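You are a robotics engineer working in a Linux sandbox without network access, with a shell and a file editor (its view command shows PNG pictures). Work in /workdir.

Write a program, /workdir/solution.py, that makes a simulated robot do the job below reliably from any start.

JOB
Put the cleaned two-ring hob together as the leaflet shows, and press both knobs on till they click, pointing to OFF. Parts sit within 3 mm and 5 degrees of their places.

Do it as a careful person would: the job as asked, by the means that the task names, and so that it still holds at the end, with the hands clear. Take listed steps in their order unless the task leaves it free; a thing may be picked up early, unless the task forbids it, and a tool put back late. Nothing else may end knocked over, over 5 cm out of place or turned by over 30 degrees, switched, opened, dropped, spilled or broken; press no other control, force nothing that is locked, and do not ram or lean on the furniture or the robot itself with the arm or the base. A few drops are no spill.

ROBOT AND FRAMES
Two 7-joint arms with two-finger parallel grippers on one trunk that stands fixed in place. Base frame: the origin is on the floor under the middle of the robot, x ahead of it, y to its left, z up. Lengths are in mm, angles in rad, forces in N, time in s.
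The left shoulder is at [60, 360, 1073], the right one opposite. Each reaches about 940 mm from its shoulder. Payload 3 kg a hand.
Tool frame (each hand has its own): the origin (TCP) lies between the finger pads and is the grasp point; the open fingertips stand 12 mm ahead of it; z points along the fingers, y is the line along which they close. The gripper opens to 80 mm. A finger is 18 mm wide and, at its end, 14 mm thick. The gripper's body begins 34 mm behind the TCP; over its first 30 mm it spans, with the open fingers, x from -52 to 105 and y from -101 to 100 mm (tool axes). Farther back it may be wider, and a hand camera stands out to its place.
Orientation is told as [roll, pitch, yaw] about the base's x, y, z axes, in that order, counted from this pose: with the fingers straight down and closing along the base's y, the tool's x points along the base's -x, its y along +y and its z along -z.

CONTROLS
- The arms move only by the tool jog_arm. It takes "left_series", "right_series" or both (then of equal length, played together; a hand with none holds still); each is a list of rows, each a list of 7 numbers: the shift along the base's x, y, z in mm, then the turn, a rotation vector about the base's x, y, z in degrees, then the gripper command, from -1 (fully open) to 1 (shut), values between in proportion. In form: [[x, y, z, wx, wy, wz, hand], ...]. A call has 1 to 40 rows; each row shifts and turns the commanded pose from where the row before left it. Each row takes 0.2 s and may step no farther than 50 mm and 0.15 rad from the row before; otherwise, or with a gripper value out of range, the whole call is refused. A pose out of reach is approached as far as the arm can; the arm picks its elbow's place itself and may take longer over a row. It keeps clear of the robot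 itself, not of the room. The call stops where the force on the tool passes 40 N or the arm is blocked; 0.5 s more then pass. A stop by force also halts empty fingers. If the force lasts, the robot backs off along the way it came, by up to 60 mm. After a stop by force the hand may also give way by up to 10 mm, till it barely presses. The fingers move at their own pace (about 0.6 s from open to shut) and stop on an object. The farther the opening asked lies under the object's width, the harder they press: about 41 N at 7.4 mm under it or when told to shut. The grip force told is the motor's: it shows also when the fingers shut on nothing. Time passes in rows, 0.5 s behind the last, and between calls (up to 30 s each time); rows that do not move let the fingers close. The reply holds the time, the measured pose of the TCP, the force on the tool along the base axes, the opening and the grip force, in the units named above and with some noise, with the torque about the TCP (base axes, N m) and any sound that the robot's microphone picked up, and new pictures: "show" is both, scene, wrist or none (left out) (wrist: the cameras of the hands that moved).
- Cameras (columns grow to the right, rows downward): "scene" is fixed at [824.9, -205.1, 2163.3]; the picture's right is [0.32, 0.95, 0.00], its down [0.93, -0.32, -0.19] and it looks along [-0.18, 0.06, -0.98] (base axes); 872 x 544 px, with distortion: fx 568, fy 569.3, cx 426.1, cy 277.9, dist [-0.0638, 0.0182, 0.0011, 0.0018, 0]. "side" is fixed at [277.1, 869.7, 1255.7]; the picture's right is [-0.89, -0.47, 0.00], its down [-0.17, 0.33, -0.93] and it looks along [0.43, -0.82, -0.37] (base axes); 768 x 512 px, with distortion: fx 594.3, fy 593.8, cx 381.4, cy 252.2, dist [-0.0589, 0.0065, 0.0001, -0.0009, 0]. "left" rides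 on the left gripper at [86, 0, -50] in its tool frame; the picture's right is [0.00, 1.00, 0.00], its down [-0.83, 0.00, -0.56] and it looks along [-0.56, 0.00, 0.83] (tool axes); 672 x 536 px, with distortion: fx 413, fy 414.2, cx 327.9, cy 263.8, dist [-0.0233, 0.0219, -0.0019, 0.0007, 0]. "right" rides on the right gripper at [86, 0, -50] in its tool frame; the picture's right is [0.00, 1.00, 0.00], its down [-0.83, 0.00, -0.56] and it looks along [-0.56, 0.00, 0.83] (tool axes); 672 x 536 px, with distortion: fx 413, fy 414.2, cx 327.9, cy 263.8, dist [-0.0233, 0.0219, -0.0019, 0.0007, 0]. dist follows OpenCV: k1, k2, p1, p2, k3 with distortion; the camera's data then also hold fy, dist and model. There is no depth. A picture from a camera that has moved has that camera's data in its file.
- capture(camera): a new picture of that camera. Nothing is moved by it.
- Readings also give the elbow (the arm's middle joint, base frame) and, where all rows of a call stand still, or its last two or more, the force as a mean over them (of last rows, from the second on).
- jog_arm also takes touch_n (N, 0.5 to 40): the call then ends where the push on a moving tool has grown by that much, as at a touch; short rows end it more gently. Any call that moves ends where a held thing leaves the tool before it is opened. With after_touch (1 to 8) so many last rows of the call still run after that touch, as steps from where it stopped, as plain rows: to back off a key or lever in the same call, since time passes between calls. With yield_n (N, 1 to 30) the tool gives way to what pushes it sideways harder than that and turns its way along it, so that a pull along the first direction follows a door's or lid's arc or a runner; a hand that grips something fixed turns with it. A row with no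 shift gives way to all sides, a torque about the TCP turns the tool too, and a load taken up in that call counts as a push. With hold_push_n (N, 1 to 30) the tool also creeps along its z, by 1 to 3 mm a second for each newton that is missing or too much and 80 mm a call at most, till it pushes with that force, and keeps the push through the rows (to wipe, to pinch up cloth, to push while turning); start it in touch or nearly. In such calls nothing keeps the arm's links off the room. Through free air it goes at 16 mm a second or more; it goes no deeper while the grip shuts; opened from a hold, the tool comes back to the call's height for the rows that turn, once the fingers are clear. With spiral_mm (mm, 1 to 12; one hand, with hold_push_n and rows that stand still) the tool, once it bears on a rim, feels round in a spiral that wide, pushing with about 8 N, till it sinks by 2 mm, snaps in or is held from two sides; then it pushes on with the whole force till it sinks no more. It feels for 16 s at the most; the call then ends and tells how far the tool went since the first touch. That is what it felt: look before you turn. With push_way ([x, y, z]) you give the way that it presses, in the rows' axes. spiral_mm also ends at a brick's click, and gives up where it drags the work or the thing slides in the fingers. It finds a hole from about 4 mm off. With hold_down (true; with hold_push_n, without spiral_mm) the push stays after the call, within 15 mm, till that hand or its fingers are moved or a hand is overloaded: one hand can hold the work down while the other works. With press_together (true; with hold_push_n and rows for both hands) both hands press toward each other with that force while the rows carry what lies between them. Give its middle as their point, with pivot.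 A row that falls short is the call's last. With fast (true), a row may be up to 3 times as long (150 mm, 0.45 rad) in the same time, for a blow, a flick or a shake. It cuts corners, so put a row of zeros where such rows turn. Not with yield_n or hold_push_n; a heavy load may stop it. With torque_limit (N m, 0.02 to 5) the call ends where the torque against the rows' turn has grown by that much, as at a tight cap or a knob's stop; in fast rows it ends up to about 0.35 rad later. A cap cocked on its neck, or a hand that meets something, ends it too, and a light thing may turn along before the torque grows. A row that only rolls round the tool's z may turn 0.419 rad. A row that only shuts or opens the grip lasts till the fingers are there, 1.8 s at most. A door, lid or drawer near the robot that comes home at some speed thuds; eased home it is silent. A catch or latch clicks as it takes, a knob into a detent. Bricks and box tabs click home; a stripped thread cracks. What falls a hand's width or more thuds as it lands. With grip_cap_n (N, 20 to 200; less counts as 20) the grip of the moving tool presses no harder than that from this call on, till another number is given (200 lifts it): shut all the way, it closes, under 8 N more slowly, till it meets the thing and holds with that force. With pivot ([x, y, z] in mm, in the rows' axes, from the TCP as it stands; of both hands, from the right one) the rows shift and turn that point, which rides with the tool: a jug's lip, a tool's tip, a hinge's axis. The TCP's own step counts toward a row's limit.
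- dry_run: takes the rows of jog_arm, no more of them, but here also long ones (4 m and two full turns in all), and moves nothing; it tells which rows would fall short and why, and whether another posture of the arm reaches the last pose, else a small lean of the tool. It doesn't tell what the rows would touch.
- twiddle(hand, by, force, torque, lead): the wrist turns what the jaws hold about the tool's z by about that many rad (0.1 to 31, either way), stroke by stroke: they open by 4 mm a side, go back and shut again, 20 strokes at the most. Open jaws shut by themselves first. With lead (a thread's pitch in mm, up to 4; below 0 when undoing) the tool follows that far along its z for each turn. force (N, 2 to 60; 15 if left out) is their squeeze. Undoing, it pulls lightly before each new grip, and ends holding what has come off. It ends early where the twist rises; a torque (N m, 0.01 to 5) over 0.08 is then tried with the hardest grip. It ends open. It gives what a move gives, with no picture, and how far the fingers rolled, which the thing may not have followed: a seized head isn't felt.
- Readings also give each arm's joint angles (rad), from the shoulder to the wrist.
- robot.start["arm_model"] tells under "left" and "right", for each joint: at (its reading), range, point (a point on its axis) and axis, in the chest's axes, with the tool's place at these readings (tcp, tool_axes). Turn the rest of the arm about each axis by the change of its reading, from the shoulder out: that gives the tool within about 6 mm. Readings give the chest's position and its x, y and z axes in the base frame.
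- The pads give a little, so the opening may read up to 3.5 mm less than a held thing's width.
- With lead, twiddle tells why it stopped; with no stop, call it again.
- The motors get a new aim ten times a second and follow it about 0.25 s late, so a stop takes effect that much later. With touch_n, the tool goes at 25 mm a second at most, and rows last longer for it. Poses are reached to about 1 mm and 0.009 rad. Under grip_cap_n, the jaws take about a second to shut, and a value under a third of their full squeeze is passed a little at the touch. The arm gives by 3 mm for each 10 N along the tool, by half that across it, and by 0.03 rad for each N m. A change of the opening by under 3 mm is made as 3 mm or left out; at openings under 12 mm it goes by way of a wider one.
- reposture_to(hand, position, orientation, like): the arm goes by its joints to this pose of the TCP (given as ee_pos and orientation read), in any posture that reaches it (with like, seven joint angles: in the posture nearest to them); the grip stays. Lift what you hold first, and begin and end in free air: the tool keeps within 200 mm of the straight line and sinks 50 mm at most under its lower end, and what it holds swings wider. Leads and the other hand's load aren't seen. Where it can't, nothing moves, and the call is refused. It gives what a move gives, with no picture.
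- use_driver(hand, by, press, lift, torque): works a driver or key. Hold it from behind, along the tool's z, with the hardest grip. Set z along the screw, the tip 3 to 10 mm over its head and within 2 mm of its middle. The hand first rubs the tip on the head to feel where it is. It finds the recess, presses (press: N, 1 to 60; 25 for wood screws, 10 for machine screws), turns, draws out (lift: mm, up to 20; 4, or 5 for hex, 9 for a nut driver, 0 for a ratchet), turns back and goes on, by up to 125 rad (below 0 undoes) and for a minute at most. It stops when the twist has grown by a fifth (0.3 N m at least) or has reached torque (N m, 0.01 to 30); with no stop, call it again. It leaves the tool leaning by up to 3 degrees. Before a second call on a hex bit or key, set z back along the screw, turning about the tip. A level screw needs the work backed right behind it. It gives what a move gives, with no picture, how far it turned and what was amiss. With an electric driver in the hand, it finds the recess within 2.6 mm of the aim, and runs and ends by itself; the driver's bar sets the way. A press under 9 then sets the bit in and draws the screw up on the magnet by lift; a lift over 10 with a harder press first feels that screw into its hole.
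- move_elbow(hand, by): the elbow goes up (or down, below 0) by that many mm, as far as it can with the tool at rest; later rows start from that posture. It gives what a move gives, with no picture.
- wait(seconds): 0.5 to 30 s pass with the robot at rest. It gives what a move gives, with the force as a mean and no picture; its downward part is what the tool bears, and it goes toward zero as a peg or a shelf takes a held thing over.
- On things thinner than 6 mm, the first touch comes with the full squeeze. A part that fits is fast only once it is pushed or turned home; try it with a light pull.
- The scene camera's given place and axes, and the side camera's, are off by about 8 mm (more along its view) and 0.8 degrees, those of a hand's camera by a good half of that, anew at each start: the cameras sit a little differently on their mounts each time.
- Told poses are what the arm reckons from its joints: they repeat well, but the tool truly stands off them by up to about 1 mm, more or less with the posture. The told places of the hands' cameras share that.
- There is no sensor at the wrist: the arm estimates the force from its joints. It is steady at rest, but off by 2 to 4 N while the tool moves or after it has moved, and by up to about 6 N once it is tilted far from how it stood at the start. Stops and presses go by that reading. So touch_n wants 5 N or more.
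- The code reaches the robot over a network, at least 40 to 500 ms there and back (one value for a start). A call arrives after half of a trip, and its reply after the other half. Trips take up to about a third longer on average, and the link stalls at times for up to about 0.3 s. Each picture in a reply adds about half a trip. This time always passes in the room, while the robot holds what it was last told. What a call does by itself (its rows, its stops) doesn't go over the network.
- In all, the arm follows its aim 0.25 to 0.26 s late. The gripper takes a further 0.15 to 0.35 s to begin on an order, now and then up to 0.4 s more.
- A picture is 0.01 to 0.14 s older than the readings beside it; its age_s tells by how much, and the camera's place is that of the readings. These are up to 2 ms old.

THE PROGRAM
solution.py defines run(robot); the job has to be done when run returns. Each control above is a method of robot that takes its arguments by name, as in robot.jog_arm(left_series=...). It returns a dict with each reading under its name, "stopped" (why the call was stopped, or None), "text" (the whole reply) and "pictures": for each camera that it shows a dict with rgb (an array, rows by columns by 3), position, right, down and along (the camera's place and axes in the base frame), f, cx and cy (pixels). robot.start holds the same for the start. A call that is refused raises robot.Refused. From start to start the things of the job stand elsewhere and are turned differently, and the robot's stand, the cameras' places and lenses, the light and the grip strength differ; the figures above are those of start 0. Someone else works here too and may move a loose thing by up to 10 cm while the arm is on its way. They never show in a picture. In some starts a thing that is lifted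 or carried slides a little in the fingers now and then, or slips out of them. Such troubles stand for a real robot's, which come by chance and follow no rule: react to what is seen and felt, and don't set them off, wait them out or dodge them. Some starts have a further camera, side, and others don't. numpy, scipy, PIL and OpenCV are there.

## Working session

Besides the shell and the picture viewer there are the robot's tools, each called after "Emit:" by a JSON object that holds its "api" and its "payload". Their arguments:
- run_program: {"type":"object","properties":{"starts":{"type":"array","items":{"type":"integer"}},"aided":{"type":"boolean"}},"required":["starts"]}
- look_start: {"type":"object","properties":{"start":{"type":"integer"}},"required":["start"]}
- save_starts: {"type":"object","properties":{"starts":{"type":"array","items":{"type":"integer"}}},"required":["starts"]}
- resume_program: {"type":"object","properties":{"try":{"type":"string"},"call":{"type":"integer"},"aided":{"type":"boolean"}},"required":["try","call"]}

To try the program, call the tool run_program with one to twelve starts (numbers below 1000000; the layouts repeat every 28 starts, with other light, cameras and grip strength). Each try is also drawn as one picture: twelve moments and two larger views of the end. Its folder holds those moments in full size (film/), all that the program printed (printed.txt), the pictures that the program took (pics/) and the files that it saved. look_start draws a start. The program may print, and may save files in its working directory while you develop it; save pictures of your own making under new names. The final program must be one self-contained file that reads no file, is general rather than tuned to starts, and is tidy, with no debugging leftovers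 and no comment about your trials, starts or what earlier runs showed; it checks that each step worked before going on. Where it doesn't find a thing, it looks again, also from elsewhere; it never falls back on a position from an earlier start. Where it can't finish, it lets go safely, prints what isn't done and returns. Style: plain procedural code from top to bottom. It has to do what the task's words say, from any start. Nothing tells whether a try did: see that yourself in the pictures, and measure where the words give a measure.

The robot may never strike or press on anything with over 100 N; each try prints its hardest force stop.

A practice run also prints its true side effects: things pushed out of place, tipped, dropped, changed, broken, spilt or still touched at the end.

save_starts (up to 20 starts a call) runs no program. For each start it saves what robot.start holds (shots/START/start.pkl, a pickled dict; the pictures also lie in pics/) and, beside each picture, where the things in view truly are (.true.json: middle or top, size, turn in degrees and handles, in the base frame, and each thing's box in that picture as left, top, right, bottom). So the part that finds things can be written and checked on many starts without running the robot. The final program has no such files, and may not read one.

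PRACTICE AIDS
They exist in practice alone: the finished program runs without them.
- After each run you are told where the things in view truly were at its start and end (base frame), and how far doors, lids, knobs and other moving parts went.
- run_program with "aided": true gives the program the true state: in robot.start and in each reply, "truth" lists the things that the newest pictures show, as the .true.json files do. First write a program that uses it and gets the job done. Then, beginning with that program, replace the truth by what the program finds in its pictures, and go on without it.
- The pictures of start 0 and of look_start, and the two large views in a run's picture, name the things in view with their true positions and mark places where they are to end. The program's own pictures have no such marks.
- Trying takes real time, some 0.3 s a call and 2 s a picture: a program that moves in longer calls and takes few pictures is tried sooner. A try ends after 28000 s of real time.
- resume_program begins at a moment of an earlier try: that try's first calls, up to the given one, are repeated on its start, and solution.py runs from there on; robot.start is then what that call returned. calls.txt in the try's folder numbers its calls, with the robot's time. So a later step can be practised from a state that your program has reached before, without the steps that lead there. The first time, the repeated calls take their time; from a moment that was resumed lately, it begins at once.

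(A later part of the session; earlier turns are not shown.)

```bash
cd /workdir; cat src/e_act.py
```

```text
# ---------------------------------------------------------------- moving

class Trouble(Exception):
    """A move or a check did not go as planned."""


class Lost(Trouble):
    """A part is not where it was thought to be."""


class Missing(Exception):
    """A part is nowhere to be seen, or cannot be got into its place."""


def hand_pose(job, hand):
    turn = Rotation.from_euler("xyz", job.reply[f"{hand}_orientation"]).as_rotvec()
    return frame(job.reply[f"{hand}_ee_pos"], np.degrees(turn))


def jog(job, hand, poses, gap=None, **options):
    """Send the hand through poses; returns whether it got through. A gap of 0 shuts the fingers."""
    if gap is not None:
        job.gaps[hand] = gap
    rows, last = [], job.aims[hand]
    for pose in poses:
        shift, turn = (pose - last)[:3, 3], turn_of(pose @ inv(last))
        pieces = int(max(norm(shift) / 45, norm(turn) / 8)) + 1
        rows += [[*map(float, np.r_[shift, turn] / pieces), 1 - job.gaps[hand] / 40]] * pieces
        last = pose
    for first in range(0, len(rows), 40):
        job.reply = job.robot.jog_arm(**{f"{hand}_series": rows[first:first + 40]}, **options)
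        job.sounds += [text for text in job.reply["text"].splitlines() if text.startswith("heard")]
        if job.reply["stopped"]:
            break
    now = hand_pose(job, hand)
    miss, twist = (now - last)[:3, 3], turn_of(now @ inv(last))
    arrived = not job.reply["stopped"] and norm(miss) < 4 and norm(twist) < 3
    job.aims[hand] = now.copy()
    if arrived and "hold_push_n" not in options:
        job.aims[hand][:3, 3] -= 0.7 * miss
        job.aims[hand][:3, :3] = frame(turn=-0.7 * twist)[:3, :3] @ now[:3, :3]
    if job.held and job.held[0] == hand:
        check_grip(job)
    return arrived


def is_gripped(job, hand, grips):
    return max(0.6, grips["width"] - 5) < job.reply[f"{hand}_finger_gap"] < grips["width"] + 5


def check_grip(job):
    hand, name, grips, hold = job.held
    if "left the tool" in (job.reply["stopped"] or ""):
        job.reply = job.robot.wait(seconds=1)
    if not is_gripped(job, hand, grips):
        job.held, job.poses[name] = None, hand_pose(job, hand) @ inv(hold)
        raise Lost(f"the {name} has slipped out of the hand")


def move(job, hand, target, step=30, gap=None, **options):
    return jog(job, hand, list(between(hand, job.aims[hand], target, step)[1:]) + [target], gap, **options)


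def set_fingers(job, hand, gap):
    jog(job, hand, [job.aims[hand]] * 3, gap)


def travel(job, hand, target, gap=None):
    """Go to target over everything in between; the other hand makes way first."""
    for other in SIDE:
        if other != hand and other not in job.parked:
            park(job, other)
    job.parked.discard(hand)
    go_over(job, hand, target, gap)


def go_over(job, hand, target, gap):
    if stretch(hand, target) > 730 or tilt_of(target) > 125:
        raise Trouble(f"the {hand} hand cannot reach there")
    route = plan_route(job, hand, target, max(job.gaps[hand], gap or 0, job.reply[f"{hand}_finger_gap"]))
    across, stride = [route[0]], 26 if job.held else 40
    for pose, following in zip(route[1:], route[2:]):
        if norm((following - across[-1])[:3, 3]) > stride or norm(turn_of(following @ inv(across[-1]))) > 7.9:
            across.append(pose)
    rise = list(between(hand, job.aims[hand], route[0], 25)[1:])
    if norm((route[0] - job.aims[hand])[:3, 3]) > 5 and gap not in (None, job.gaps[hand]):
        jog(job, hand, rise)
        rise = []
    sink = list(between(hand, route[-1], target, 25))
    if not jog(job, hand, rise + across + [route[-1]] + sink + [target], gap):
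        if job.reply["stopped"] or not move(job, hand, target):
            raise Trouble(f"the {hand} hand did not get where it was to go ({job.reply['stopped']})")


def park(job, hand):
    job.parked.add(hand)
    go_over(job, hand, frame((500, 420 * SIDE[hand], 1090)), None if job.held and job.held[0] == hand else 80)


def mend_postures(job):
    """Bring an arm whose shoulder has wound round back to an easy posture."""
    for hand, side in SIDE.items():
        for x, shoulder in grid((560, 620, 500), (0.3, 0, -0.3)).tolist():
            joints = job.reply[f"{hand}_joint angles"]
            if max(abs(joints[0]), abs(joints[2])) < 1.3:
                break
            if hand not in job.parked:
                park(job, hand)
            with suppress(job.robot.Refused):
                job.reply = job.robot.reposture_to(hand=hand, position=[x, 420 * side, 1130], orientation=[0, 0, 0],
                                                   like=[0, shoulder, 0, 2, 0, 1.2, 0])
                job.aims[hand] = hand_pose(job, hand)


# ---------------------------------------------------------------- looking

def snapshot(job, hand):
    picture = job.robot.capture(camera=hand)["pictures"][hand]
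    return make_view(picture, hand_pose(job, hand), job.mounts[hand], job.reply[f"{hand}_finger_gap"])


def photograph(job, hand):
    return hide_fingers(snapshot(job, hand))


def look_at(job, hand, spot, distance, yaw=None, pitch=0, gap=80):
    """Bring the hand's camera to look at a spot from this distance, as near to that yaw and pitch as it can."""
    yaw = yaw_of(job.aims[hand]) if yaw is None else yaw
    yaws, pitches, farther = grid(np.arange(-180, 180, 10), (0, -10, -20, -30), (-30, 0, 30, 60)).T
    poses = turned(Z, yaw + yaws) @ turned(Y, pitch + pitches)
    camera = poses @ job.mounts[hand]
    poses[:, :3, 3] = spot - camera[:, :3, 3] - (distance + farther)[:, None] * camera[:, :3, 2]
    cost = pose_cost(hand, raised(poses, -15), gap, height_maps(job))
    _, y, z = place_points(inv(job.hobs[hand]), place_points(poses, 275 * Z[None])[:, 0]).T
    cost += 100 * ((stretch(hand, poses) > 710) | ((y < SHELF[0] + 70) & (z > SHELF[1] - 25)))
    cost += 0.03 * abs(yaws) + 0.05 * abs(pitches) + 0.05 * abs(farther)
    if cost.min() > 100:
        raise Trouble(f"the {hand} hand cannot look there")
    travel(job, hand, poses[cost.argmin()], gap)


def told_mount(job, hand):
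    picture = job.robot.capture(camera=hand)["pictures"][hand]
    axes = Rotation.from_matrix(np.array([picture["right"], picture["down"], picture["along"]]).T)
    return inv(hand_pose(job, hand)) @ frame(picture["position"], np.degrees(axes.as_rotvec()))


def locate_hob(job):
    """Find the hob from above with the right hand; returns the view that shows it."""
    move(job, "left", frame((480, 430, 1150)), 40, 80)
    job.parked.add("left")
    for x, y, pitch in ((520, -120, 8), (520, -300, 8), (520, 60, 8), (600, -120, 8), (450, -120, 0)):
        move(job, "right", frame((x, y, 1180), pitch * Y), 40, 80)
        job.mounts["right"] = find_mount(snapshot(job, "right"), job.mounts["right"])
        view = photograph(job, "right")
        score, hob = find_hob(view)
        if score > 0.55:
            job.hobs = {hand: hob for hand in SIDE}
            return
    raise Trouble("the hob was not found")


def calibrate_hand(job, hand):
    """Find how this hand's camera really sits, and where this hand sees the hob."""
    side = SIDE[hand]
    own, other = FIXTURES[:2][::side]
    for attempt in range(3):
        views, finger_views, first = [], [], job.mounts[hand]
        for fixture, yaw, gap in ((own, 0, 80), (own, 70, 40), (FIXTURES[2 + (side < 0)], -70, 20), (other, -25, 60)):
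            shape, place = fixture
            spot = (job.hobs[hand] @ place)[:3, 3] + 6 * Z
            far = stretch(hand, frame(spot + (0, 0, 75))) > 725
            look_at(job, hand, spot, 260 if far else 145, side * yaw + 10 * attempt, gap=gap)
            view = snapshot(job, hand)
            if not views:
                job.mounts[hand] = find_mount(view, first)
                view["eye"] = inv(view["tool"] @ job.mounts[hand])
            finger_views.append(view)
            views.append(hide_fingers(dict(view, clear=view["clear"].copy())))
            _, seen = fit(views[-1], shape, job.hobs[hand] @ place, (3, 3, 1 if len(views) > 2 else 3, 0.01, 0.01, 0.01))
            if len(views) == 1:
                job.hobs[hand] = seen @ inv(place)
            if len(views) == 3:
                pivot = (job.hobs[hand] @ own[1])[:3, 3]
                was, now = (job.hobs[hand] @ place)[:3, 3] - pivot, seen[:3, 3] - pivot
                angle = np.degrees(np.arctan2(np.cross(was, now)[2], was @ now))
                job.hobs[hand] = frame(pivot, angle * Z) @ frame(-pivot) @ job.hobs[hand]
            if len(views) > 1:
                job.mounts[hand], job.hobs[hand] = calibrate(views, finger_views, job.mounts[hand], job.hobs[hand])
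        for view in views + finger_views:
            view["eye"] = inv(view["tool"] @ job.mounts[hand])
        scores = [max(quality(view, shape, job.hobs[hand] @ place) for shape, place in FIXTURES) for view in views]
        if min(scores) > 0.55 and np.mean([quality(v, finger_shape(v["gap"]), v["tool"]) for v in finger_views]) > 0.6:
            return
        job.mounts[hand] = first
    raise Trouble(f"the {hand} camera could not be calibrated")


def sort_out(hob, matches):
    """Share the matches (name, quality, pose) out among the parts, one part to a spot."""
    names, places = list(STEPS), []
    table, poses = np.zeros((len(names), len(matches))), {}
    for name, score, pose in sorted(matches, key=lambda match: -match[1]):
        middle, radius = (pose @ frame(10 * Z))[:3, 3], SHAPES[name]["radius"]
        if score < 0.55 or any(norm((pose - hob @ place)[:2, 3]) < 25 for _, place in FIXTURES):
            continue
        same = [i for i, (spot, size) in enumerate(places)
                if norm((spot - middle)[:2]) < 0.8 * min(size, radius) + 5 and 0.5 < size / radius < 2]
        if not same:
            places.append((middle, radius))
        cell = names.index(name), (same or [len(places) - 1])[0]
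        if score - 0.5 > table[cell]:
            table[cell], poses[cell] = score - 0.5, pose
    found = {names[cell[0]]: poses[cell] for cell in zip(*linear_sum_assignment(-table)) if cell in poses}
    knobs = sorted((found.pop(name) for name in names[-2:] if name in found), key=lambda pose: -pose[1, 3])
    return {**found, **dict(zip(names[-2:] if knobs and knobs[0][1, 3] > hob[1, 3] else names[:-3:-1], knobs))}


OUTLOOKS = np.array([(-90, 390), (-90, 590), (-90, -390), (-90, -630),
                     (-90, -800), (-60, -130), (-60, 130), (60, -700), (60, -420), (60, 420)])


def overview(job, spot, yaw=0, pitch=12):
    """The hand that is best placed to see the counter or the hob round a spot, and its view of it."""
    spot = np.append(spot[:2], max(floor_at(job.hobs["right"], spot[None])[0], job.hobs["right"][2, 3] + COUNTER))
    hand = min(SIDE, key=lambda hand: stretch(hand, frame(spot)) + 60 * (hand in job.parked))
    look_at(job, hand, spot, 320, yaw, pitch)
    return hand, photograph(job, hand)


def survey(job):
    """Find all parts on the counter."""
    hob, matches = job.hobs["right"], []
    views = [overview(job, place_points(hob, np.array([[x, y, 0]]))[0])[1] for x, y in OUTLOOKS[:4]]
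    for tilts in ((0,), (18, 36)):
        for name in set(STEPS) - set(sort_out(hob, matches)):
            guesses = guesses_in_view(job, SHAPES[name], tilts)
            matches += [(name, *match) for view in views for match in search(view, SHAPES[name], guesses, 4, 1.5)]
    job.poses = sort_out(hob, matches)
    for name in STEPS:
        if name not in job.poses:
            find_again(job, name)


def without_known(job, hand, view):
    """The view without the edges of the hob and of the parts whose places are known."""
    for name, pose in job.poses.items():
        if name not in job.seated and 0 < quality(view, SHAPES[name], pose) < 0.6:
            score, pose = fit(view, SHAPES[name], pose, (6, 6, 1.5, 2, 2, 6))
            job.poses[name] = pose if score > 0.65 else job.poses[name]
    for shape, pose in things(job, hand):
        hide_edges(view, shape, pose)
    return view


def likely_poses(job, view, shape):
    """Poses in which a view seems to show a part, the likeliest first."""
    doubtful = []
    for tilts in likely_tilts(shape):
        for score, pose in search(view, shape, guesses_in_view(job, shape, tilts), 6, 4):
            if score > 0.5 and is_resting(job, shape, pose, 10):
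                if score > 0.66:
                    yield pose
                else:
                    doubtful.append((score, pose))
    yield from (pose for _, pose in sorted(doubtful, key=lambda match: -match[0])[:3])


def find_again(job, name):
    """Look for a part, first where it was last, and make sure of it from close by."""
    shape, hob, tried, best = SHAPES[name], job.hobs["right"], [], (0, None)
    outlooks = list(place_points(hob, np.c_[OUTLOOKS, np.zeros(len(OUTLOOKS))]))
    last = job.poses.pop(name, None)
    if last is not None:
        near = np.array([min(last[0, 3], hob[0, 3] + 90) - 20, last[1, 3], 0])
        outlooks = [near] * 3 + sorted(outlooks, key=lambda spot: norm((spot - near)[:2]))
    for count, spot in enumerate(outlooks):
        try:
            hand, view = overview(job, spot, *((0, 12), (50, -5), (-50, -5))[count % 3])
            for pose in likely_poses(job, without_known(job, hand, view), shape):
                if sum(norm((pose - other)[:3, 2:] * (25, 1)) < 12 for other in tried) < 2:
                    tried.append(pose)
                    look_at(job, hand, (pose @ shape["middle"])[:3, 3], 110 + 1.6 * shape["radius"], (0, -50, 50)[count % 3])
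                    close_view = without_known(job, hand, photograph(job, hand))
                    score, pose = fit_lying(close_view, shape, pose)
                    if score * credit(close_view, pose) > best[0] and is_resting(job, shape, pose, 6):
                        best = score * credit(close_view, pose), pose
                if best[0] > 0.66:
                    break
        except Trouble as trouble:
            print(f"{name}: {trouble}")
        if best[0] > max(0.66 - 0.03 * count, 0.55):
            job.poses[name] = best[1]
            return
    raise Missing(f"the {name} was not found")


def measure_hold(job, other_holds=()):
    """See how the part sits in the hand now."""
    hand, name, grips, hold = job.held
    view = photograph(job, hand)
    score, pose = fit_held(view, SHAPES[name], [hold, *other_holds], 4 if name.endswith("head") else 1)
    job.poses[name] = pose if score > 0.35 else view["tool"] @ inv(hold)
    job.held = hand, name, grips, inv(job.poses[name]) @ view["tool"]


# ---------------------------------------------------------------- the job

def close_on(job, hand, name, pick, grips):
    """Come in along the last stretch, feeling for anything in the way, and shut the fingers on the part."""
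    move(job, hand, pick, 3, grips["opening"], touch_n=8)
    if norm((hand_pose(job, hand) - pick)[:3, 3]) > 3.5:
        job.failed_picks.append(pick)
        raise Trouble(f"the fingers met something on their way to the {name}")
    set_fingers(job, hand, 0)
    if not is_gripped(job, hand, grips):
        job.failed_picks.append(pick)
        set_fingers(job, hand, grips["opening"])
        raise Trouble(f"the fingers did not close on the {name}")


def pick_up(job, name):
    """Hover over a part until it lies where it is expected, then grip and lift it."""
    shape, seen_from = SHAPES[name], None
    for attempt in range(6):
        plan = plan_pick(job, name, 0.5 + attempt)
        if plan is None:
            other = in_the_way(job, name)
            if other:
                move_aside(job, other)
            raise Lost(f"there was no room to grip the {name}")
        hand, pick, grips, hold = plan
        hover = raised(pick, 35)
        if (seen_from == hand and norm((hover - job.aims[hand])[:3, 3]) < 8
                and norm(turn_of(hover @ inv(job.aims[hand]))) < 12):
            break
        travel(job, hand, hover, grips["opening"])
        score, pose = fit_lying(photograph(job, hand), shape, job.poses[name])
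        confirmed = attempt > 0 and norm((pose - job.poses[name])[:3, 2:] * (15, 1)) < 3.5
        seen_from = hand if score > (0.33 if confirmed else 0.56 - 0.025 * attempt) else None
        if seen_from:
            job.poses[name] = pose
        else:
            find_again(job, name)
    else:
        raise Trouble(f"the {name} was not seen well enough to grip it")
    move(job, hand, raised(pick, 28), gap=grips["opening"])
    close_on(job, hand, name, pick, grips)
    job.held, job.picked_at = (hand, name, grips, hold), pick
    as_it_lay = inv(job.poses[name]) @ hand_pose(job, hand)
    move(job, hand, raised(pick, 25), 10)
    measure_hold(job, [as_it_lay])


def hand_over(job):
    """Turn the held part the right way up: the hands face each other, and the other one takes it by its top."""
    giver, name, held_by, hold = job.held
    taker, shape = "right" if giver == "left" else "left", SHAPES[name]
    meeting = np.array([job.hobs["right"][0, 3] - 85, 0, job.hobs["right"][2, 3] + 125 + 1.6 * shape["radius"]])
    facing = {hand: frame(meeting, -90 * side * X) @ turned(Z, -45) for hand, side in SIDE.items()}
    options = [(grips, pose) for grips in STEPS[name]["grips"] if grips["use"] != "hand over"
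               for pose in grips["poses"] if pose[2, 2] > 0.999 and (grips["width"] > 30 or shape["radius"] > 40)]
    grips, new_hold = min(options, key=lambda option: 3 * (option[0]["use"] != "seat") + norm(
        turn_of(inv(facing[giver]) @ facing[taker] @ inv(option[1]) @ hold)))
    travel(job, giver, facing[taker] @ inv(new_hold) @ hold)
    measure_hold(job)
    job.parked.discard(taker)
    try:
        go_over(job, taker, facing[taker] @ frame(130 * Z), grips["opening"])
        move(job, taker, job.poses[name] @ new_hold @ frame(40 * Z))
        score, pose = fit(photograph(job, taker), shape, job.poses[name], (2, 2, 2, 2, 2, 2))
        close_on(job, taker, name, (pose if score > 0.5 else job.poses[name]) @ new_hold, grips)
        job.held = taker, name, grips, new_hold
        set_fingers(job, giver, held_by["opening"])
    finally:
        for hand in sorted(SIDE, key=lambda hand: bool(job.held) and job.held[0] == hand):
            if not job.held or job.held[0] != hand:
                move(job, hand, job.aims[hand] @ frame(130 * Z), 15)
                park(job, hand)
    measure_hold(job)


def lower_into(job, hand, name, target, way_in):
    """Lower the held part until it bears; returns how far it still is above target."""
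    move(job, hand, raised(target, way_in + 4))
    move(job, hand, raised(target, -2.5), 2, touch_n=6)
    if (hand_pose(job, hand) - target)[2, 3] > 2.5:
        move(job, hand, raised(target, -2.5), 1.5, touch_n=8)
    return (hand_pose(job, hand) - target)[2, 3]


def press_knob(job, hand, above):
    """Press the knob on until it clicks, feeling for the spindle if it is not on it yet."""
    for force in (24, 30):
        if not clicked(job):
            search_for_it = {"spiral_mm": 4} if above > 4 else {}
            before = hand_pose(job, hand)[2, 3]
            jog(job, hand, [job.aims[hand]] * 15, hold_push_n=force, **search_for_it)
            above -= before - hand_pose(job, hand)[2, 3]
    return clicked(job)


def clicked(job):
    return any("snap" in sound or "click" in sound for sound in job.sounds)


def put_down(job, to_seat):
    """Carry the held part to its seat, or to a spot from which it can be seated, and let go of it there."""
    for _ in range(4):
        goal, seating = plan_put(job, to_seat)
        hand, name, grips, hold = job.held
        way_in = STEPS[name]["way in"] if seating else 4
        hover = raised(goal @ hold, way_in + 10)
        if norm((hover - job.aims[hand])[:3, 3]) < 4 and norm(turn_of(hover @ inv(job.aims[hand]))) < 5:
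            break
        travel(job, hand, hover)
        measure_hold(job)
    else:
        raise Trouble(f"the {name} does not keep still in the hand")
    job.sounds = []
    above = lower_into(job, hand, name, goal @ hold, way_in)
    if seating and name.endswith("knob"):
        if not press_knob(job, hand, above):
            raise Trouble(f"the {name} did not click")
    elif seating and above > 3:
        jog(job, hand, [job.aims[hand]] * 10, hold_push_n=8, spiral_mm=3)
        if (hand_pose(job, hand) - goal @ hold)[2, 3] > 3:
            raise Trouble(f"the {name} does not go down into its place")
    job.held, job.poses[name] = None, hand_pose(job, hand) @ inv(hold)
    set_fingers(job, hand, release_gap(grips))
    move(job, hand, job.aims[hand] @ frame(25 * Z), 8)


def move_aside(job, name):
    """Set a part that is in the way down on a free spot."""
    for _ in range(3):
        try:
            if not job.held:
                pick_up(job, name)
            return put_down(job, to_seat=False)
        except Trouble as trouble:
            print(f"{name}: {trouble}")
            back_off(job)
            if isinstance(trouble, Lost):
                find_again(job, name)
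    raise Missing(f"the {name} could not be moved out of the way")


def sits_right(job, hand, name):
    shape, off = SHAPES[name], inv(job.hobs[hand] @ STEPS[name]["seat"]) @ job.poses[name]
    askew = abs(wrap(yaw_of(off), shape["period"])) if shape["period"] else 0
    rise = np.sin(np.radians(tilt_of(off))) * shape["radius"]
    return norm(off[:2, 3]) < 2.6 and abs(off[2, 3]) < 2.8 and askew < 4 and rise < 2.6 and tilt_of(off) < 6


def check_seat(job, name):
    """Look whether a part sits in its place; it takes two looks to say that it does not."""
    shape, spot = SHAPES[name], (job.poses[name] @ SHAPES[name]["middle"])[:3, 3]
    hand, amiss = min(SIDE, key=lambda hand: stretch(hand, frame(spot)) + 150 * (hand in job.parked)), 0
    for turn in (0, 50, -100):
        look_at(job, hand, spot, 95 + 1.6 * shape["radius"], yaw_of(job.aims[hand]) + turn)
        score, pose = fit_lying(photograph(job, hand), shape, job.poses[name])
        if score > 0.55:
            job.poses[name] = pose
            if sits_right(job, hand, name):
                return True
            amiss += 1
        if amiss == 2:
            break
    if not amiss:
        raise Lost(f"the {name} is not seen in its place")
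    return False


def back_off(job):
    for hand in set(SIDE) - job.parked:
        if not job.held and job.reply[f"{hand}_finger_gap"] < 12:
            set_fingers(job, hand, 15)
        if job.aims[hand][2, 3] < job.hobs[hand][2, 3] + 120:
            move(job, hand, raised(job.aims[hand], 25), 10)


def install(job, name):
    """Get one part into its place, trying anew where something goes wrong."""
    upset, lost, failures = False, False, 0
    for _ in range(12):
        try:
            if upset:
                back_off(job)
            mend_postures(job)
            if lost:
                find_again(job, name)
            upset = lost = False
            if job.held:
                measure_hold(job)
            else:
                at_seat = norm((job.poses[name] - job.hobs["right"] @ STEPS[name]["seat"])[:3, 3]) < 8
                if at_seat and check_seat(job, name):
                    job.seated.append(name)
                    return
                pick_up(job, name)
            if job.held[2]["use"] == "hand over" and failures < 2:
                hand_over(job)
                mend_postures(job)
            put_down(job, to_seat=failures < 2)
            failures = 0
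        except Trouble as trouble:
            print(f"{name}: {trouble}")
            upset, lost, failures = True, lost or isinstance(trouble, Lost), failures + 1 if job.held else 0
    raise Missing(f"the {name} could not be put in its place")


def run(robot):
    job = SimpleNamespace(robot=robot, reply=robot.start, gaps={hand: 80 for hand in SIDE}, parked=set(), hobs={},
                          poses={}, seated=[], held=None, picked_at=None, failed_picks=[], sounds=[])
    job.aims = {hand: hand_pose(job, hand) for hand in SIDE}
    job.mounts = {hand: told_mount(job, hand) for hand in SIDE}
    try:
        locate_hob(job)
        for hand in ("right", "left"):
            calibrate_hand(job, hand)
        survey(job)
        for name in STEPS:
            install(job, name)
    except (Trouble, Missing, robot.Refused) as trouble:
        print(f"Stopped: {trouble}")
    try:
        if job.held:
            put_down(job, to_seat=False)
        for hand in set(SIDE) - job.parked if job.hobs else ():
            park(job, hand)
    except (Trouble, robot.Refused) as trouble:
        print(f"Could not clear the hands: {trouble}")
    left = [name for name in STEPS if name not in job.seated]
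    print("Not done: " + ", ".join(left) if left else "The hob is put together.")
```

```bash
cd /workdir; cat src/a_shapes.py; cat src/d_plan.py
```

```text
"""Put the two-ring hob together as its leaflet shows.

Each hand finds the hob and calibrates its camera on it and on its own fingers.
The parts are found by matching their edges. Each is looked at before it is
gripped, measured in the hand, lowered until it bears, and checked in its place.
Lengths are in mm and angles in degrees; poses are 4 x 4 matrices. A hand's frame
lies at its TCP, with the fingers along -z, closing along y, and the camera toward -x.
"""
from contextlib import suppress
from types import SimpleNamespace

import cv2
import numpy as np
from numpy.linalg import inv, norm
from scipy.ndimage import maximum_filter1d
from scipy.optimize import linear_sum_assignment
from scipy.spatial.transform import Rotation

X, Y, Z = np.eye(3)
RANDOM = np.random.default_rng(0)


# ---------------------------------------------------------------- poses

def frame(shift=(0, 0, 0), turn=(0, 0, 0)):
    """The pose, or array of poses, with this shift and rotation vector."""
    shift, turn = np.broadcast_arrays(np.asarray(shift, float), np.asarray(turn, float))
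    pose = np.zeros(shift.shape[:-1] + (4, 4))
    rotation = Rotation.from_rotvec(np.radians(turn).reshape(-1, 3))
    pose[..., :3, :3] = rotation.as_matrix().reshape(shift.shape + (3,))
    pose[..., :3, 3] = shift
    pose[..., 3, 3] = 1
    return pose


def turned(axis, angles):
    return frame(turn=np.multiply.outer(angles, axis))


def raised(pose, by):
    return frame(by * Z) @ pose


def place_points(pose, points):
    return points @ np.swapaxes(pose[..., :3, :3], -1, -2) + pose[..., None, :3, 3]


def turn_of(pose):
    return np.degrees(Rotation.from_matrix(pose[:3, :3]).as_rotvec())


def tilt_of(pose):
    return np.degrees(np.arccos(np.clip(pose[..., 2, 2], -1, 1)))


def yaw_of(pose):
    return np.degrees(np.arctan2(pose[..., 1, 0] - pose[..., 0, 1], pose[..., 0, 0] + pose[..., 1, 1]))


def wrap(angle, period=360):
    return (angle + period / 2) % period - period / 2


def grid(*axes):
    return np.stack(np.meshgrid(*axes, indexing="ij"), -1).reshape(-1, len(axes))


# ---------------------------------------------------------------- shapes
# A shape stands on z = 0 and is drawn as it is to sit on the hob, x pointing to the back.

def circle(radius, height, count):
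    angle = (np.arange(count) + 0.5) * 2 * np.pi / count
    cos, sin = np.cos(angle), np.sin(angle)
    return np.c_[radius * cos, radius * sin, np.full(count, height), -sin, cos, 0 * angle]


def line(start, end, count):
    start, way = np.array(start, float), np.subtract(end, start)
    along = (np.arange(count)[:, None] + 0.5) / count
    return np.c_[start + along * way, np.tile(way / norm(way), (count, 1))]


def loop(corners, spacing):
    sides = zip(corners, list(corners[1:]) + [corners[0]])
    return np.vstack([line(a, b, int(np.ceil(norm(np.subtract(b, a)) / spacing))) for a, b in sides])


def move_edges(pose, edges):
    return np.c_[place_points(pose, edges[:, :3]), edges[:, 3:] @ pose[:3, :3].T]


def make_shape(profile, rims, blocks=(), lines=(), paint=(), marks=(), period=0):
    """A turned body (profile: r, z) with blocks (low corner, high corner, angle about z).

    Rims and lines are the edges that a camera sees. Paint lists spots of a known colour all
    round it, marks those that turn with it; a spot just under the surface does not count at a
    glancing angle. The shape looks the same after a turn by period (0: any).
    """
    section = np.zeros((400, 400), np.uint8)
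    cv2.fillPoly(section, [np.round(np.array(profile) * 4).astype(np.int32)], 1)
    section = cv2.erode(section, np.ones((3, 3), np.uint8)) > 0
    section[-1] = section[:, -1] = section[0] = False
    outline = loop([(r, 0, z) for r, z in profile], 1.5)
    cloud = [circle(r, z, int(4 * r) + 4)[:, :3] for r, z in outline[:, [0, 2]]]
    for low, high, angle in blocks:
        axes = [np.linspace(a, b, int((b - a) / 2) + 2) for a, b in zip(low, high)]
        cloud.append(place_points(turned(Z, angle), grid(*axes)))
    cloud = np.vstack(cloud)
    rims = np.vstack([circle(r, z, int(np.clip(1.6 * r, 20, 90))) for r, z in rims])
    lines = np.vstack([np.zeros((0, 6)), *lines])
    return {"section": section, "blocks": blocks, "cloud": cloud, "period": period,
            "round": (rims, dict(paint)), "turning": (lines, dict(marks)),
            "all": (np.vstack([rims, lines]), {**dict(paint), **dict(marks)}),
            "radius": max(r for r, _ in profile), "middle": frame(cloud[:, 2].max() / 2 * Z)}


def spots(radius, height, count=12):
    return circle(radius, height, count)[:, :3]


def pan_shape(r):
    hole = 0.49 * r + 0.6
    rims = [(r - 6.9, 0), (r + 0.8, 17.2), (r - 2.1, 17.4), (r - 10.2, 2.4), (hole, 1)]
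    return make_shape([(hole, 0)] + rims, rims, paint={"metal": spots(r - 20, 2.4)})


def head_shape(r):
    stem, dot = r / 3 - 0.6, r / 3 - 1.9
    profile = [(0, 0), (stem, 0), (stem, 12), (r - 4, 12), (r, 17.5), (r, 26), (r - 4.2, 26),
               (r - 4.9, 18.2), (0, 18.2)]
    blocks, lines = [], []
    for a, b in ((3.55, 6.45), (-6.45, -3.55)):
        blocks.append(((-r - 10, a, 13), (-r + 2, b, 21), 0))
        for y in (a, b):
            lines += [line((-r - 10, y, 21), (-r - 1, y, 21), 6), line((-r - 10, y, 13), (-r - 10, y, 21), 4),
                      line((-r - 10, y, 13), (-r - 1, y, 13), 3)]
        lines.append(line((-r - 10, a, 13), (-r - 10, b, 13), 2))
    rims = [(r - 0.1, 25.9), (r - 4.2, 25.9), (r - 4.9, 18.2), (dot, 18.3), (r - 0.3, 17.5), (r - 4, 12), (stem, 0)]
    paint = {"black": spots(dot / 2, 18.2, 4), "metal": spots(r - 2.4, 26)}
    return make_shape(profile, rims, blocks, lines, paint, period=360)


def ring_shape(r):
    rims = [(r + 0.2, 8.3), (r + 0.3, 18.4), (r - 9.65, 18.4), (r - 10.5, 0), (r - 5.4, 1)]
    brass = np.vstack([spots(r - 5, 17.7, 17), spots(r - 0.5, 10.5, 23), spots(r - 8, 1.1, 17)])
    return make_shape([(r - 5.4, 8.3)] + rims, rims, paint={"brass": brass})


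def cap_shape(r):
    profile = [(0, 0), (r - 12, 0), (r - 12, 6), (r, 6), (r, 11.8), (0, 14)]
    faces = np.vstack([spots(0.25 * r, 12.9, 6), spots(0.7 * r, 11.9), spots(0.25 * r, 0.3, 6), spots(r - 4, 6.3)])
    shape = make_shape(profile, [(r + 0.1, 11.8), (r, 5.8), (r - 12.5, 0)], paint={"black": faces})
    return dict(shape, spigot=r - 12)


def support_shape(r, lugs):
    tip = 0.66 * r - 19.5
    blocks, lines = [], []
    for angle in (45, 135, 225, 315):
        turn = turned(Z, angle)
        blocks += [((r - 5, -2.5, 18), (r + 1, 2.5, 54), angle), ((tip, -2.5, 54), (r + 1, 2.5, 66), angle)]
        if lugs:
            blocks.append(((65.5, -2.5, 66), (r + 1, 2.5, 76), angle))
        for y in (-2.5, 2.5):
            lines += [move_edges(turn, edge) for edge in (
                line((tip, y, 66), (64 if lugs else r, y, 66), 6), line((tip, y, 54), (r - 6, y, 54), 6),
                line((r + 1, y, 22), (r + 1, y, 64), 4), line((r - 5, y, 22), (r - 5, y, 52), 3))]
    profile = [(r - 2.9, 0.4), (r, 0.4), (r + 0.1, 19.7), (r - 2.9, 19.9)]
    return make_shape(profile, profile, blocks, lines, {"black": spots(r - 1.5, 20, 14)}, period=90)


def wok_shape():
    profile = [(60.3, 0), (63.4, 1.2), (63.5, 22.3), (60.2, 23.3)]
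    return make_shape(profile, profile)


def knob_shape():
    lines = [loop([(1.7, -1.65, 28.7), (14.4, -1.65, 28.7), (14.4, 1.65, 28.7), (1.7, 1.65, 28.7)], 1.3),
             loop([(-15.3, -5.5, 27.5), (15.3, -5.5, 27.5), (15.3, 5.5, 27.5), (-15.3, 5.5, 27.5)], 4)]
    marks = {"grey": line((4, 0, 28.7), (12, 0, 28.7), 4)[:, :3]}
    rims = [(18.8, 0), (16.7, 12.4)]
    blocks = [((-15.6, -5.8, 12), (15.6, 5.8, 27.7), 0), ((1.7, -1.65, 27), (14.4, 1.65, 28.7), 0)]
    return make_shape([(0, 0)] + rims + [(0, 12.4)], rims, blocks, lines, {"black": spots(17.2, 6, 16)}, marks, 360)


def base_shape(r):
    bore = r / 3 - 1
    rims = [(r, 2.7), (r - 2.25, 6), (bore + 3.1, 17.4), (bore, 17.4)]
    profile = [(0, 0), (r, 0)] + rims[:2] + [(bore + 3.1, 6)] + rims[2:] + [(bore, 6), (0, 6)]
    igniter = ((2.7 - r, -2.3, 5), (7.3 - r, 2.3, 32), 0)
    return make_shape(profile, rims, [igniter])


def spindle_shape():
    return make_shape([(0, 0), (10.8, 0), (10.8, 2), (3.3, 2), (3.3, 14), (0, 14)], [(10.8, 2)])


def finger_shape(gap):
    """The edges and colours of both fingers, in the hand's frame."""
    edges, black, grey = [], [], []
    for side in (1, -1):
        def at(x, out, z):
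            return x, side * (gap / 2 + out), z
        edges += [line(at(-6.7, 1.5, -11.4), at(-6.7, 8, -11.4), 6), line(at(-8.9, 9.35, -9), at(-8.9, 9.35, 5), 8),
                  line(at(9, 1, 5.2), at(9, 7, 5.2), 6), line(at(-8.5, 7.95, 5.8), at(8.5, 7.95, 5.8), 8)]
        black += [at(-8.9, 7, z) for z in (-6, -2, 2)]
        grey += [at(-8.9, 11, z) for z in (-6, -2, 2)]
    return {"all": (np.vstack(edges), {"black": np.array(black), "grey": np.array(grey)})}


SHAPES = {
    "large drip pan": pan_shape(81), "small drip pan": pan_shape(69),
    "large burner head": head_shape(30), "small burner head": head_shape(24),
    "large flame ring": ring_shape(29.6), "small flame ring": ring_shape(23.6),
    "large burner cap": cap_shape(29.8), "small burner cap": cap_shape(23.8),
    "large pan support": support_shape(87, True), "small pan support": support_shape(75, False),
    "wok ring": wok_shape(), "left knob": knob_shape(), "right knob": knob_shape(),
}

# The hob's frame lies on its top, in line with the burners and midway between its sides.
LARGE, SMALL = np.array([0, 130, 0]), np.array([0, -135, 0])
SPINDLES = {"left": np.array([-127.9, 39.1, 0]), "right": np.array([-127.9, -39.1, 0])}
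FIXTURES = [(base_shape(40), frame(LARGE)), (base_shape(34), frame(SMALL))] + [
    (spindle_shape(), frame(spot)) for spot in SPINDLES.values()]
COUNTER, WALL, SIDE_WALL, WALL_TOP = -78, 221, -915, 2000  # z, x, y, z
SHELF = (-535, 518)  # y and z of the wall shelf's lower edge


# ---------------------------------------------------------------- planning

SIDE = {"left": 1, "right": -1}
MAP_CORNER, MAP_CELLS, CELL = np.array([300, -1300]), (400, 1200), 2
PITCHES = (0, 8, -8, 15, -15, 21, -21, 27, -27, 33, -33, -39, -45)
ROLLS = {0: 0, 7: 3, -7: 3, 14: 7, -14: 7}
REGRIP, STEEPEST = 6, 34
NEARBY = np.vstack([spots(radius, 0, 6) for radius in (30, 60, 100)])


def make_grips(poses, width, rolls, use="seat", cost=0):
    """Ways to hold a part: the hand's poses in the part's frame, with the pads flat on it.

    At the pick the hand may come rolled by one of rolls; closing then turns the part to the pads.
    The use of a grip is to seat the part, to set it down on a better spot, or to hand it over.
    """
    poses = poses.reshape(-1, 4, 4)
    return {"poses": poses, "width": width, "opening": min(80, width + 22), "rolls": rolls, "use": use,
            "cost": cost + 0.15 * abs(np.degrees(np.arcsin(poses[:, 2, 0])))}


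def grips_across(width, tips, yaws, pitches=PITCHES, base=np.eye(4), **options):
    """Grips over the origin of base, with the fingertips ending at the height tips above it."""
    pitches = np.array(pitches)
    leaning = frame(tips * Z, np.outer(pitches, Y)) @ frame(12 * Z - np.outer(5 * np.tan(np.radians(pitches)), X))
    return make_grips(base @ turned(Z, np.array(yaws))[:, None] @ leaning, width, ROLLS, **options)


def grips_when_fallen(width, low, high, yaws):
    """Grips on a round wall from low to high, for a part that lies on its side or upside down."""
    steep = frame((low + high) / 2 * Z, np.outer((45, -45, 57, -57, 69, -69, 81, -81), Y)) @ frame(6 * Z)
    return [make_grips(turned(Z, np.array(yaws))[:, None] @ steep, width, ROLLS, "set down", 5),
            grips_across(width, 2, yaws, base=frame(high * Z, 180 * X), use="hand over")]


def grips_on_wall(width, radius, height, slope=0, rolls=ROLLS, use="seat"):
    """Grips on a wall that leans outward by slope, for the camera on either side."""
    all_round, leaning = turned(Z, np.arange(0, 360, 15))[:, None], turned(Y, np.array(PITCHES[:7]))
    return [make_grips(all_round @ frame((0, side * radius, height), -side * slope * X) @ leaning, width,
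                       {side * roll: cost for roll, cost in rolls.items()}, use) for side in (1, -1)]


def grips_on_arms(radius):
    return [make_grips(turned(Z, np.arange(45, 360, 90))[:, None] @ frame((-radius, 0, 63), yaw * Z)
                       @ turned(Y, np.array(PITCHES[:5])), 5, {0: 0, 7: 4, -7: 4}, cost=yaw / 60) for yaw in (0, 180)]


def make_steps():
    """The leaflet's steps in order: each part's seat on the hob, its way in, and its grips."""
    all_round, fork_in_view = np.arange(0, 360, 15), np.arange(-40, 41, 10)
    steps = {}

    def add(name, seat, way_in, grips):
        narrow = [dict(kind, opening=max(kind["width"] + 9, 15), cost=kind["cost"] + 3) for kind in grips]
        steps[name] = {"seat": frame(seat), "way in": way_in, "grips": grips + narrow}
    burners = (("large", LARGE, 30, 81), ("small", SMALL, 24, 69))
    for size, axis, _, pan in burners:
        add(f"{size} drip pan", axis, 33, grips_on_wall(2, pan + 0.2, 18.5, 25, {0: 0, 6: 0.5, 12: 1, 18: 3, 25: 6}))
    for size, axis, r, _ in burners:
        add(f"{size} burner head", axis + 6 * Z, 14, [
            grips_across(2 * r, 13, fork_in_view), grips_across(2 * r, 13, fork_in_view + 180, use="set down", cost=1),
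            grips_across(2 * r, 13, (-50, 50, -130, 130), use="set down", cost=3),
            grips_across(2 * r + 10, 12, (-90, 90), base=frame(-5 * X), use="set down", cost=4),
            grips_across(2 * r / 3 - 1, 2, all_round, base=frame(11 * Z, 180 * X), use="hand over", cost=1),
            *grips_when_fallen(2 * r, 17.5, 26, (-45, 45, -135, 135))])
    for size, axis, r, _ in burners:
        add(f"{size} flame ring", axis + 24 * Z, 9, [
            grips_across(2 * r - 1, 8.7, all_round), *grips_when_fallen(2 * r - 1, 8.3, 18.4, all_round)])
    for size, axis, r, _ in burners:
        add(f"{size} burner cap", axis + 37 * Z, 7, [
            grips_across(2 * r, 6.2, all_round), *grips_when_fallen(2 * r, 5, 13.5, all_round)])
    for size, axis, r, pan in burners:
        add(f"{size} pan support", axis, 20, grips_on_arms(r + 17) + grips_on_wall(3, pan + 4.6, 4, 180, use="hand over"))
    add("wok ring", LARGE + 66 * Z, 11, grips_on_wall(3, 61.8, 19))
    for side, spindle in SPINDLES.items():
        add(f"{side} knob", spindle + 2 * Z, 13, [
            grips_across(12, 14, [0, 180], [0]), grips_across(12, 16, [0, 180], use="set down"),
            grips_across(35, 6.5, all_round, use="set down", cost=2), *grips_when_fallen(36, 0, 11, all_round)])
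    return steps


STEPS = make_steps()


def things(job, hand, without=None):
    """The shapes and poses of all that is known to stand on the hob and the counter."""
    return ([(shape, job.hobs[hand] @ pose) for shape, pose in FIXTURES]
            + [(SHAPES[name], pose) for name, pose in job.poses.items() if name != without])


def ground_map(job, without=None):
    """Where the map's cells lie in the hob's frame, and the height of all that a part could lie on."""
    hob = job.hobs["right"]
    cells = grid(*(MAP_CORNER[i] + CELL * np.arange(MAP_CELLS[i]) for i in (0, 1)), [0])
    x, y, _ = place_points(inv(hob), cells).T.reshape(3, *MAP_CELLS)
    heights = np.where((abs(x + 28) < 137) & (abs(y) < 262), 0, COUNTER + 1.5)
    heights[(x > 40) & (abs(y + 270) < 15)] = -20
    heights = (heights + hob[2, 3]).astype(np.float32)
    for shape, pose in things(job, "right", without):
        points = place_points(pose, shape["cloud"])
        np.maximum.at(heights, map_index(points), points[:, 2])
    return x, y, heights


def widened(heights, cells):
    return cv2.dilate(heights, cv2.getStructuringElement(cv2.MORPH_ELLIPSE, (cells, cells)))


def height_maps(job, without=None):
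    """The height of all that stands around, with the leaflet and the walls, widened by a little and by more."""
    x, y, heights = ground_map(job, without)
    leaflet = (x > 112) & (abs(y) < 220)
    heights[leaflet] = job.hobs["right"][2, 3] + 50 + 3.5 * (x[leaflet] - 112)
    return [np.where(np.maximum(x - WALL, SIDE_WALL - y) > -margin, WALL_TOP, widened(heights, cells))
            for cells, margin in ((3, 1), (9, 2), (17, 8))]


def map_index(points):
    return tuple(np.rint((points[..., i] - MAP_CORNER[i]) / CELL).clip(0, MAP_CELLS[i] - 1).astype(int) for i in (0, 1))


def clearance(poses, points, heights):
    points = place_points(poses, points)
    return (points[..., 2] - heights[map_index(points)]).min(-1)


def finger_points(gap):
    section = ((0, -12), (5, -12), (10, -12), (14, -5), (0, -3), (16, 5), (21, 18), (27, 30))
    return np.array([(x, side * (gap / 2 + out), z) for side in (1, -1) for x in (-8, -3, 3, 8) for out, z in section])


BODY = np.vstack([grid((-18, -6, 6, 18), np.linspace(-99, 99, 15), [34]), grid((-28, 28), (-102, 0, 102), (60, 110)),
                  grid((-92, -80), (-13, 0, 13), [47]), grid((-111, -65, -45), (-13, 13), [68]),
                  grid((30, 41, 52), (-18, -6, 6, 18), [43]), grid([52], (-18, 18), [81]),
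                  spots(48, 110, 8), spots(60, 240, 8)])


def bearing(hand, poses):
    """The direction from the shoulder to each pose."""
    return np.degrees(np.arctan2(poses[..., 1, 3] - 360 * SIDE[hand], poses[..., 0, 3] - 60))


def wrist_turn(hand, poses):
    """How far the last joint is from the middle of its range."""
    return wrap(yaw_of(poses) - bearing(hand, poses) + 45 * SIDE[hand])


def stretch(hand, poses):
    """The distance from the shoulder to the wrist; the arm is straight at 719."""
    up = poses[..., :3, 2]
    to_flange = poses[..., :3, 3] + 207 * up - (60, 360 * SIDE[hand], 1073)
    along = (to_flange * up).sum(-1)
    return np.hypot(along, norm(to_flange - along[..., None] * up, axis=-1) - 88)


def pose_cost(hand, poses, gap, maps, leeway=1):
    """How awkward each pose is for the hand; infinite where it is out of reach or in the way of something."""
    reach, twist = stretch(hand, poses), abs(wrist_turn(hand, poses))
    cost = np.full(reach.shape, np.inf)
    open_to = (reach < 715) & (twist < 150) & (tilt_of(poses) < 48)
    poses, reach, twist = poses[open_to], reach[open_to], twist[open_to]
    fingers = [clearance(poses, finger_points(gap), heights) for heights in maps[:2]]
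    body = [clearance(poses, BODY, heights) for heights in maps[1:]]
    cost[open_to] = (np.where((fingers[0] > -leeway) & (body[0] > 4 - leeway), 0, np.inf)
                     + 2 * (-1 - fingers[0]).clip(0) + 2 * (3 - body[0]).clip(0) + 0.05 * (430 - reach).clip(0)
                     + 0.2 * (3 - fingers[1]).clip(0, 15) + 0.2 * (12 - body[1]).clip(0, 20)
                     + 0.15 * (reach - 695).clip(0) + 0.1 * (twist - 120).clip(0) + 0.06 * tilt_of(poses)
                     + 0.004 * abs(wrap(yaw_of(poses))))
    return cost


def seats(job, hand, name):
    """The poses in which a part is in its place, as this hand knows the hob."""
    return job.hobs[hand] @ STEPS[name]["seat"] @ turned(Z, np.arange(0, 360, SHAPES[name]["period"] or 15))


def seating_cost(job, hand, name, grips, holds, maps, leeway=1):
    """The cost of each hold (the hand's pose in the part's frame) at each of the part's seats.

    A small part that the hand's camera sees edge-on cannot be measured well enough to seat it.
    """
    cost = pose_cost(hand, seats(job, hand, name) @ holds[:, None], release_gap(grips), maps, leeway)
    edge_on = (holds[:, 2, :1] > 0.33) & (SHAPES[name]["radius"] < 40)
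    return np.where(edge_on | (grips["use"] != "seat"), np.inf, cost)


def release_gap(grips):
    return float(np.clip(grips["width"] + 11, 13, 80))


def resting_spots(job, name, maps):
    """Free spots to set a part down on, each with the cost of seating it from there."""
    shape, hob = SHAPES[name], job.hobs["right"]
    room = shape["radius"] + 14
    spots_ = laid_down(shape, hob @ frame(grid(np.arange(-135, 140, 27), np.arange(-600, 500, 30), [0])), hob)
    around = place_points(spots_, np.vstack([spots(room * part, 0, 24) for part in (0.25, 0.5, 0.75, 1)]))
    heights = maps[1][map_index(around)]
    spots_ = spots_[(abs(heights - spots_[:, 2:3, 3]).max(1) < 1.5) & (place_points(inv(hob), around)[..., 0].min(1) > -185)]
    spots_ = spots_[np.argsort(norm(spots_[:, :3, 3] - (hob @ frame((-100, 0, 60)))[:3, 3], axis=1))[:60]]
    spots_ = (spots_[:, None] @ turned(Z, np.arange(0, 360, 30))).reshape(-1, 4, 4)
    onward = np.full(len(spots_), np.inf)
    for hand in SIDE:
        for grips in (grips for grips in STEPS[name]["grips"] if grips["use"] == "seat"):
            level = grips["poses"][grips["cost"] == grips["cost"].min()][::2]
            seating = seating_cost(job, hand, name, grips, level, maps).min(1)
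            picking = pose_cost(hand, spots_[:, None] @ level, grips["opening"], maps)
            onward = np.minimum(onward, (picking + seating).min(1))
    cost = np.minimum(onward, 50) + 0.01 * abs(yaw_of(spots_)) + 0.01 * (hob[2, 3] - spots_[:, 2, 3])
    due = next(other for other in STEPS if other not in job.seated)
    if due != name and due in job.poses:
        cost += 0.1 * (room + 120 - norm((spots_ - job.poses[due])[:, :2, 3], axis=1)).clip(0)
    return spots_, cost


def resting_cost(job, hand, name, grips, hold, resting, maps, leeway=1):
    """Poses to let go of a part in, as upright as the hand can hold it, and the cost of each."""
    goals, onward = resting
    if tilt_of(hold) > STEEPEST:
        axis = np.cross(hold[:3, 2], Z)
        lean = turned(X, 180) if tilt_of(hold) > 135 else turned(axis / norm(axis), tilt_of(hold) - STEEPEST)
        goals = laid_down(SHAPES[name], goals @ lean, job.hobs["right"])
    return goals, pose_cost(hand, goals @ hold, release_gap(grips), maps, leeway) + onward


def plan_pick(job, name, loyalty):
    """The best way to take a part from where it lies: the hand, its pose, the grips and the hold.

    Loyalty is the cost of turning the hand away from how it stands.
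    """
    with_part, without_part = height_maps(job), height_maps(job, name)
    options = []
    for hand in SIDE:
        for grips in STEPS[name]["grips"]:
            rolls = frame(-4 * Z) @ turned(X, np.array(list(grips["rolls"]))) @ frame(4 * Z)
            picks = job.poses[name] @ grips["poses"][:, None] @ rolls
            cost = pose_cost(hand, picks, grips["opening"], with_part) + list(grips["rolls"].values())
            cost += loyalty * (norm(picks[..., :3, :3] - job.aims[hand][:3, :3], axis=(-1, -2)) > 0.15)
            for failed in job.failed_picks:
                cost += 8 * (norm((picks - failed)[..., :3, :] * (40, 40, 40, 1), axis=(-1, -2)) < 25)
            for index in np.flatnonzero(np.isfinite(cost.min(1))):
                options.append((cost[index].min() + grips["cost"][index], hand, picks[index, cost[index].argmin()],
                                grips, grips["poses"][index]))
    best, resting = (np.inf, None), None
    for cost, hand, pick, grips, hold in sorted(options, key=lambda option: option[0]):
        if cost > best[0]:
            break
        onward = seating_cost(job, hand, name, grips, hold[None], without_part).min()
        if grips["use"] == "hand over":
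            onward = 3 * REGRIP
        elif onward > REGRIP and cost + REGRIP < best[0]:
            resting = resting or resting_spots(job, name, without_part)
            _, by_way_of = resting_cost(job, hand, name, grips, hold, resting, without_part)
            onward = min(onward, REGRIP + by_way_of.min(initial=np.inf))
        if cost + onward < best[0]:
            best = cost + onward, (hand, pick, grips, hold)
    return best[1]


def plan_put(job, to_seat):
    """Where the held part is to go: its pose there, and whether that is its seat."""
    hand, name, grips, hold = job.held
    maps = height_maps(job, name)
    goals, cost = seats(job, hand, name), seating_cost(job, hand, name, grips, hold[None], maps, 7)[0]
    to_seat = to_seat and np.isfinite(cost.min())
    if not to_seat:
        goals, cost = resting_cost(job, hand, name, grips, hold, resting_spots(job, name, maps), maps, 7)
    cost = cost + 1.5 * (norm((goals @ hold - job.aims[hand])[:, :2] * (70, 70, 70, 1), axis=(-1, -2)) > 12)
    return (goals[cost.argmin()] if np.isfinite(cost.min(initial=np.inf)) else job.picked_at @ inv(hold)), to_seat


def between(hand, start, end, step, bends=(0, 0)):
    """Poses from start to end in small steps, with the wrist turning within its range."""
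    ends = np.array([start, end])
    yaws = wrist_turn(hand, ends) + bearing(hand, ends) - 45 * SIDE[hand]
    leans = [turn_of(pose @ turned(Z, -yaw)) for pose, yaw in zip(ends, yaws)]
    count = max(np.hypot(norm((end - start)[:3, 3]), 3 * abs(bends[0]) + 6 * abs(bends[1])) / step,
                np.hypot(yaws[1] - yaws[0], norm(leans[1] - leans[0])) / 7)
    part = np.linspace(0, 1, int(count) + 2)[:, None]
    aside = bends[0] * np.sin(np.pi * part) + bends[1] * np.sin(2 * np.pi * part)
    return (frame(start[:3, 3] + part * (end - start)[:3, 3] + aside * X, leans[0] + part * (leans[1] - leans[0]))
            @ turned(Z, yaws[0] + part[:, 0] * (yaws[1] - yaws[0])))


def plan_route(job, hand, target, gap):
    """Poses that lead to target clear of everything; a load is kept low and away from edges and loose parts."""
    hob, points, routes = job.hobs["right"], np.vstack([finger_points(gap), BODY]), []
    if job.held and job.held[0] == hand:
        _, name, _, hold = job.held
        points = np.vstack([points, place_points(inv(hold), SHAPES[name]["cloud"][::23])])
        heights, load, bends = height_maps(job, name)[2], inv(hold), grid(np.arange(-150, 211, 30), (0, -35, 35, -70, 70))
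    else:
        heights, load, bends = np.maximum(height_maps(job)[1], hob[2, 3]), None, grid((0, -30, -60, -100, -150), [0])
    for bend in bends:
        route = between(hand, job.aims[hand], target, 12, bend)
        swept = place_points(route, points)
        under = heights[map_index(swept)]
        room = (swept[..., 2] - np.where(under < WALL_TOP, under, 0)).min(1)
        needed = route[:, 2, 3] + ((14 - room).clip(0) if load is None else 14 - room)
        route[:, 2, 3] = maximum_filter1d(needed, 7, mode="nearest")
        fall = route[:, 2, 3] - hob[2, 3]
        if load is not None:
            middles = (route @ load)[:, :3, 3]
            fall = middles[:, 2] - np.mean([floor_at(hob, middles + aside) for aside in NEARBY], axis=0)
            for other in set(job.poses) - {name, *job.seated}:
                fall += 150 * (norm((middles - job.poses[other][:3, 3])[:, :2], axis=1) < SHAPES[other]["radius"] + 20)
        steps = norm(np.diff(np.vstack([job.aims[hand][:3, 3], route[:, :3, 3], target[:3, 3]]), axis=0), axis=1)
        routes.append(((steps * (30 + np.r_[fall, fall[-1]])).sum() / 1000 + 20 * (under >= WALL_TOP).any(1).sum()
                       + 5 * (stretch(hand, route).max() - 712).clip(0), route))
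    return min(routes, key=lambda option: option[0])[1]


def guesses_in_view(job, shape, tilts):
    """Poses in which a part may lie anywhere: on the counter, on the hob, or on what stands there."""
    hob = job.hobs["right"]
    squares = grid(np.arange(-185, 230, 48), np.arange(-900, 640, 48), [0])
    squares = place_points(hob, squares[(squares[:, 0] < 110) | (abs(squares[:, 1]) > 240)])
    guesses = laid_down(shape, tipped(shape, squares, tilts), hob)
    if not job.poses:
        return guesses
    lifts = -clearance(guesses, shape["cloud"][::37], widened(ground_map(job)[2], 3))
    return np.vstack([raised(guesses[lifts > lift - 6], lift) for lift in range(12, 90, 12)] + [guesses])


def is_resting(job, shape, pose, leeway):
    """Whether a part in this pose would lie on something, neither afloat nor sunk."""
    points = place_points(pose, shape["cloud"][::7])
    return (clearance(pose, shape["cloud"][::7], widened(ground_map(job)[2], 9)) < leeway
            and points[:, 2].min() > floor_at(job.hobs["right"], points).min() - leeway)


def in_the_way(job, name):
    """A loose part without which the named one could be gripped, if there is one."""
    loose = [other for other in job.poses if other != name and other not in job.seated]
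    for other in sorted(loose, key=lambda other: norm((job.poses[other] - job.poses[name])[:2, 3]) - SHAPES[other]["radius"])[:3]:
        rest = {key: pose for key, pose in job.poses.items() if key != other}
        if plan_pick(SimpleNamespace(**{**vars(job), "poses": rest}), name, 0) and plan_pick(job, other, 0):
            return other
```

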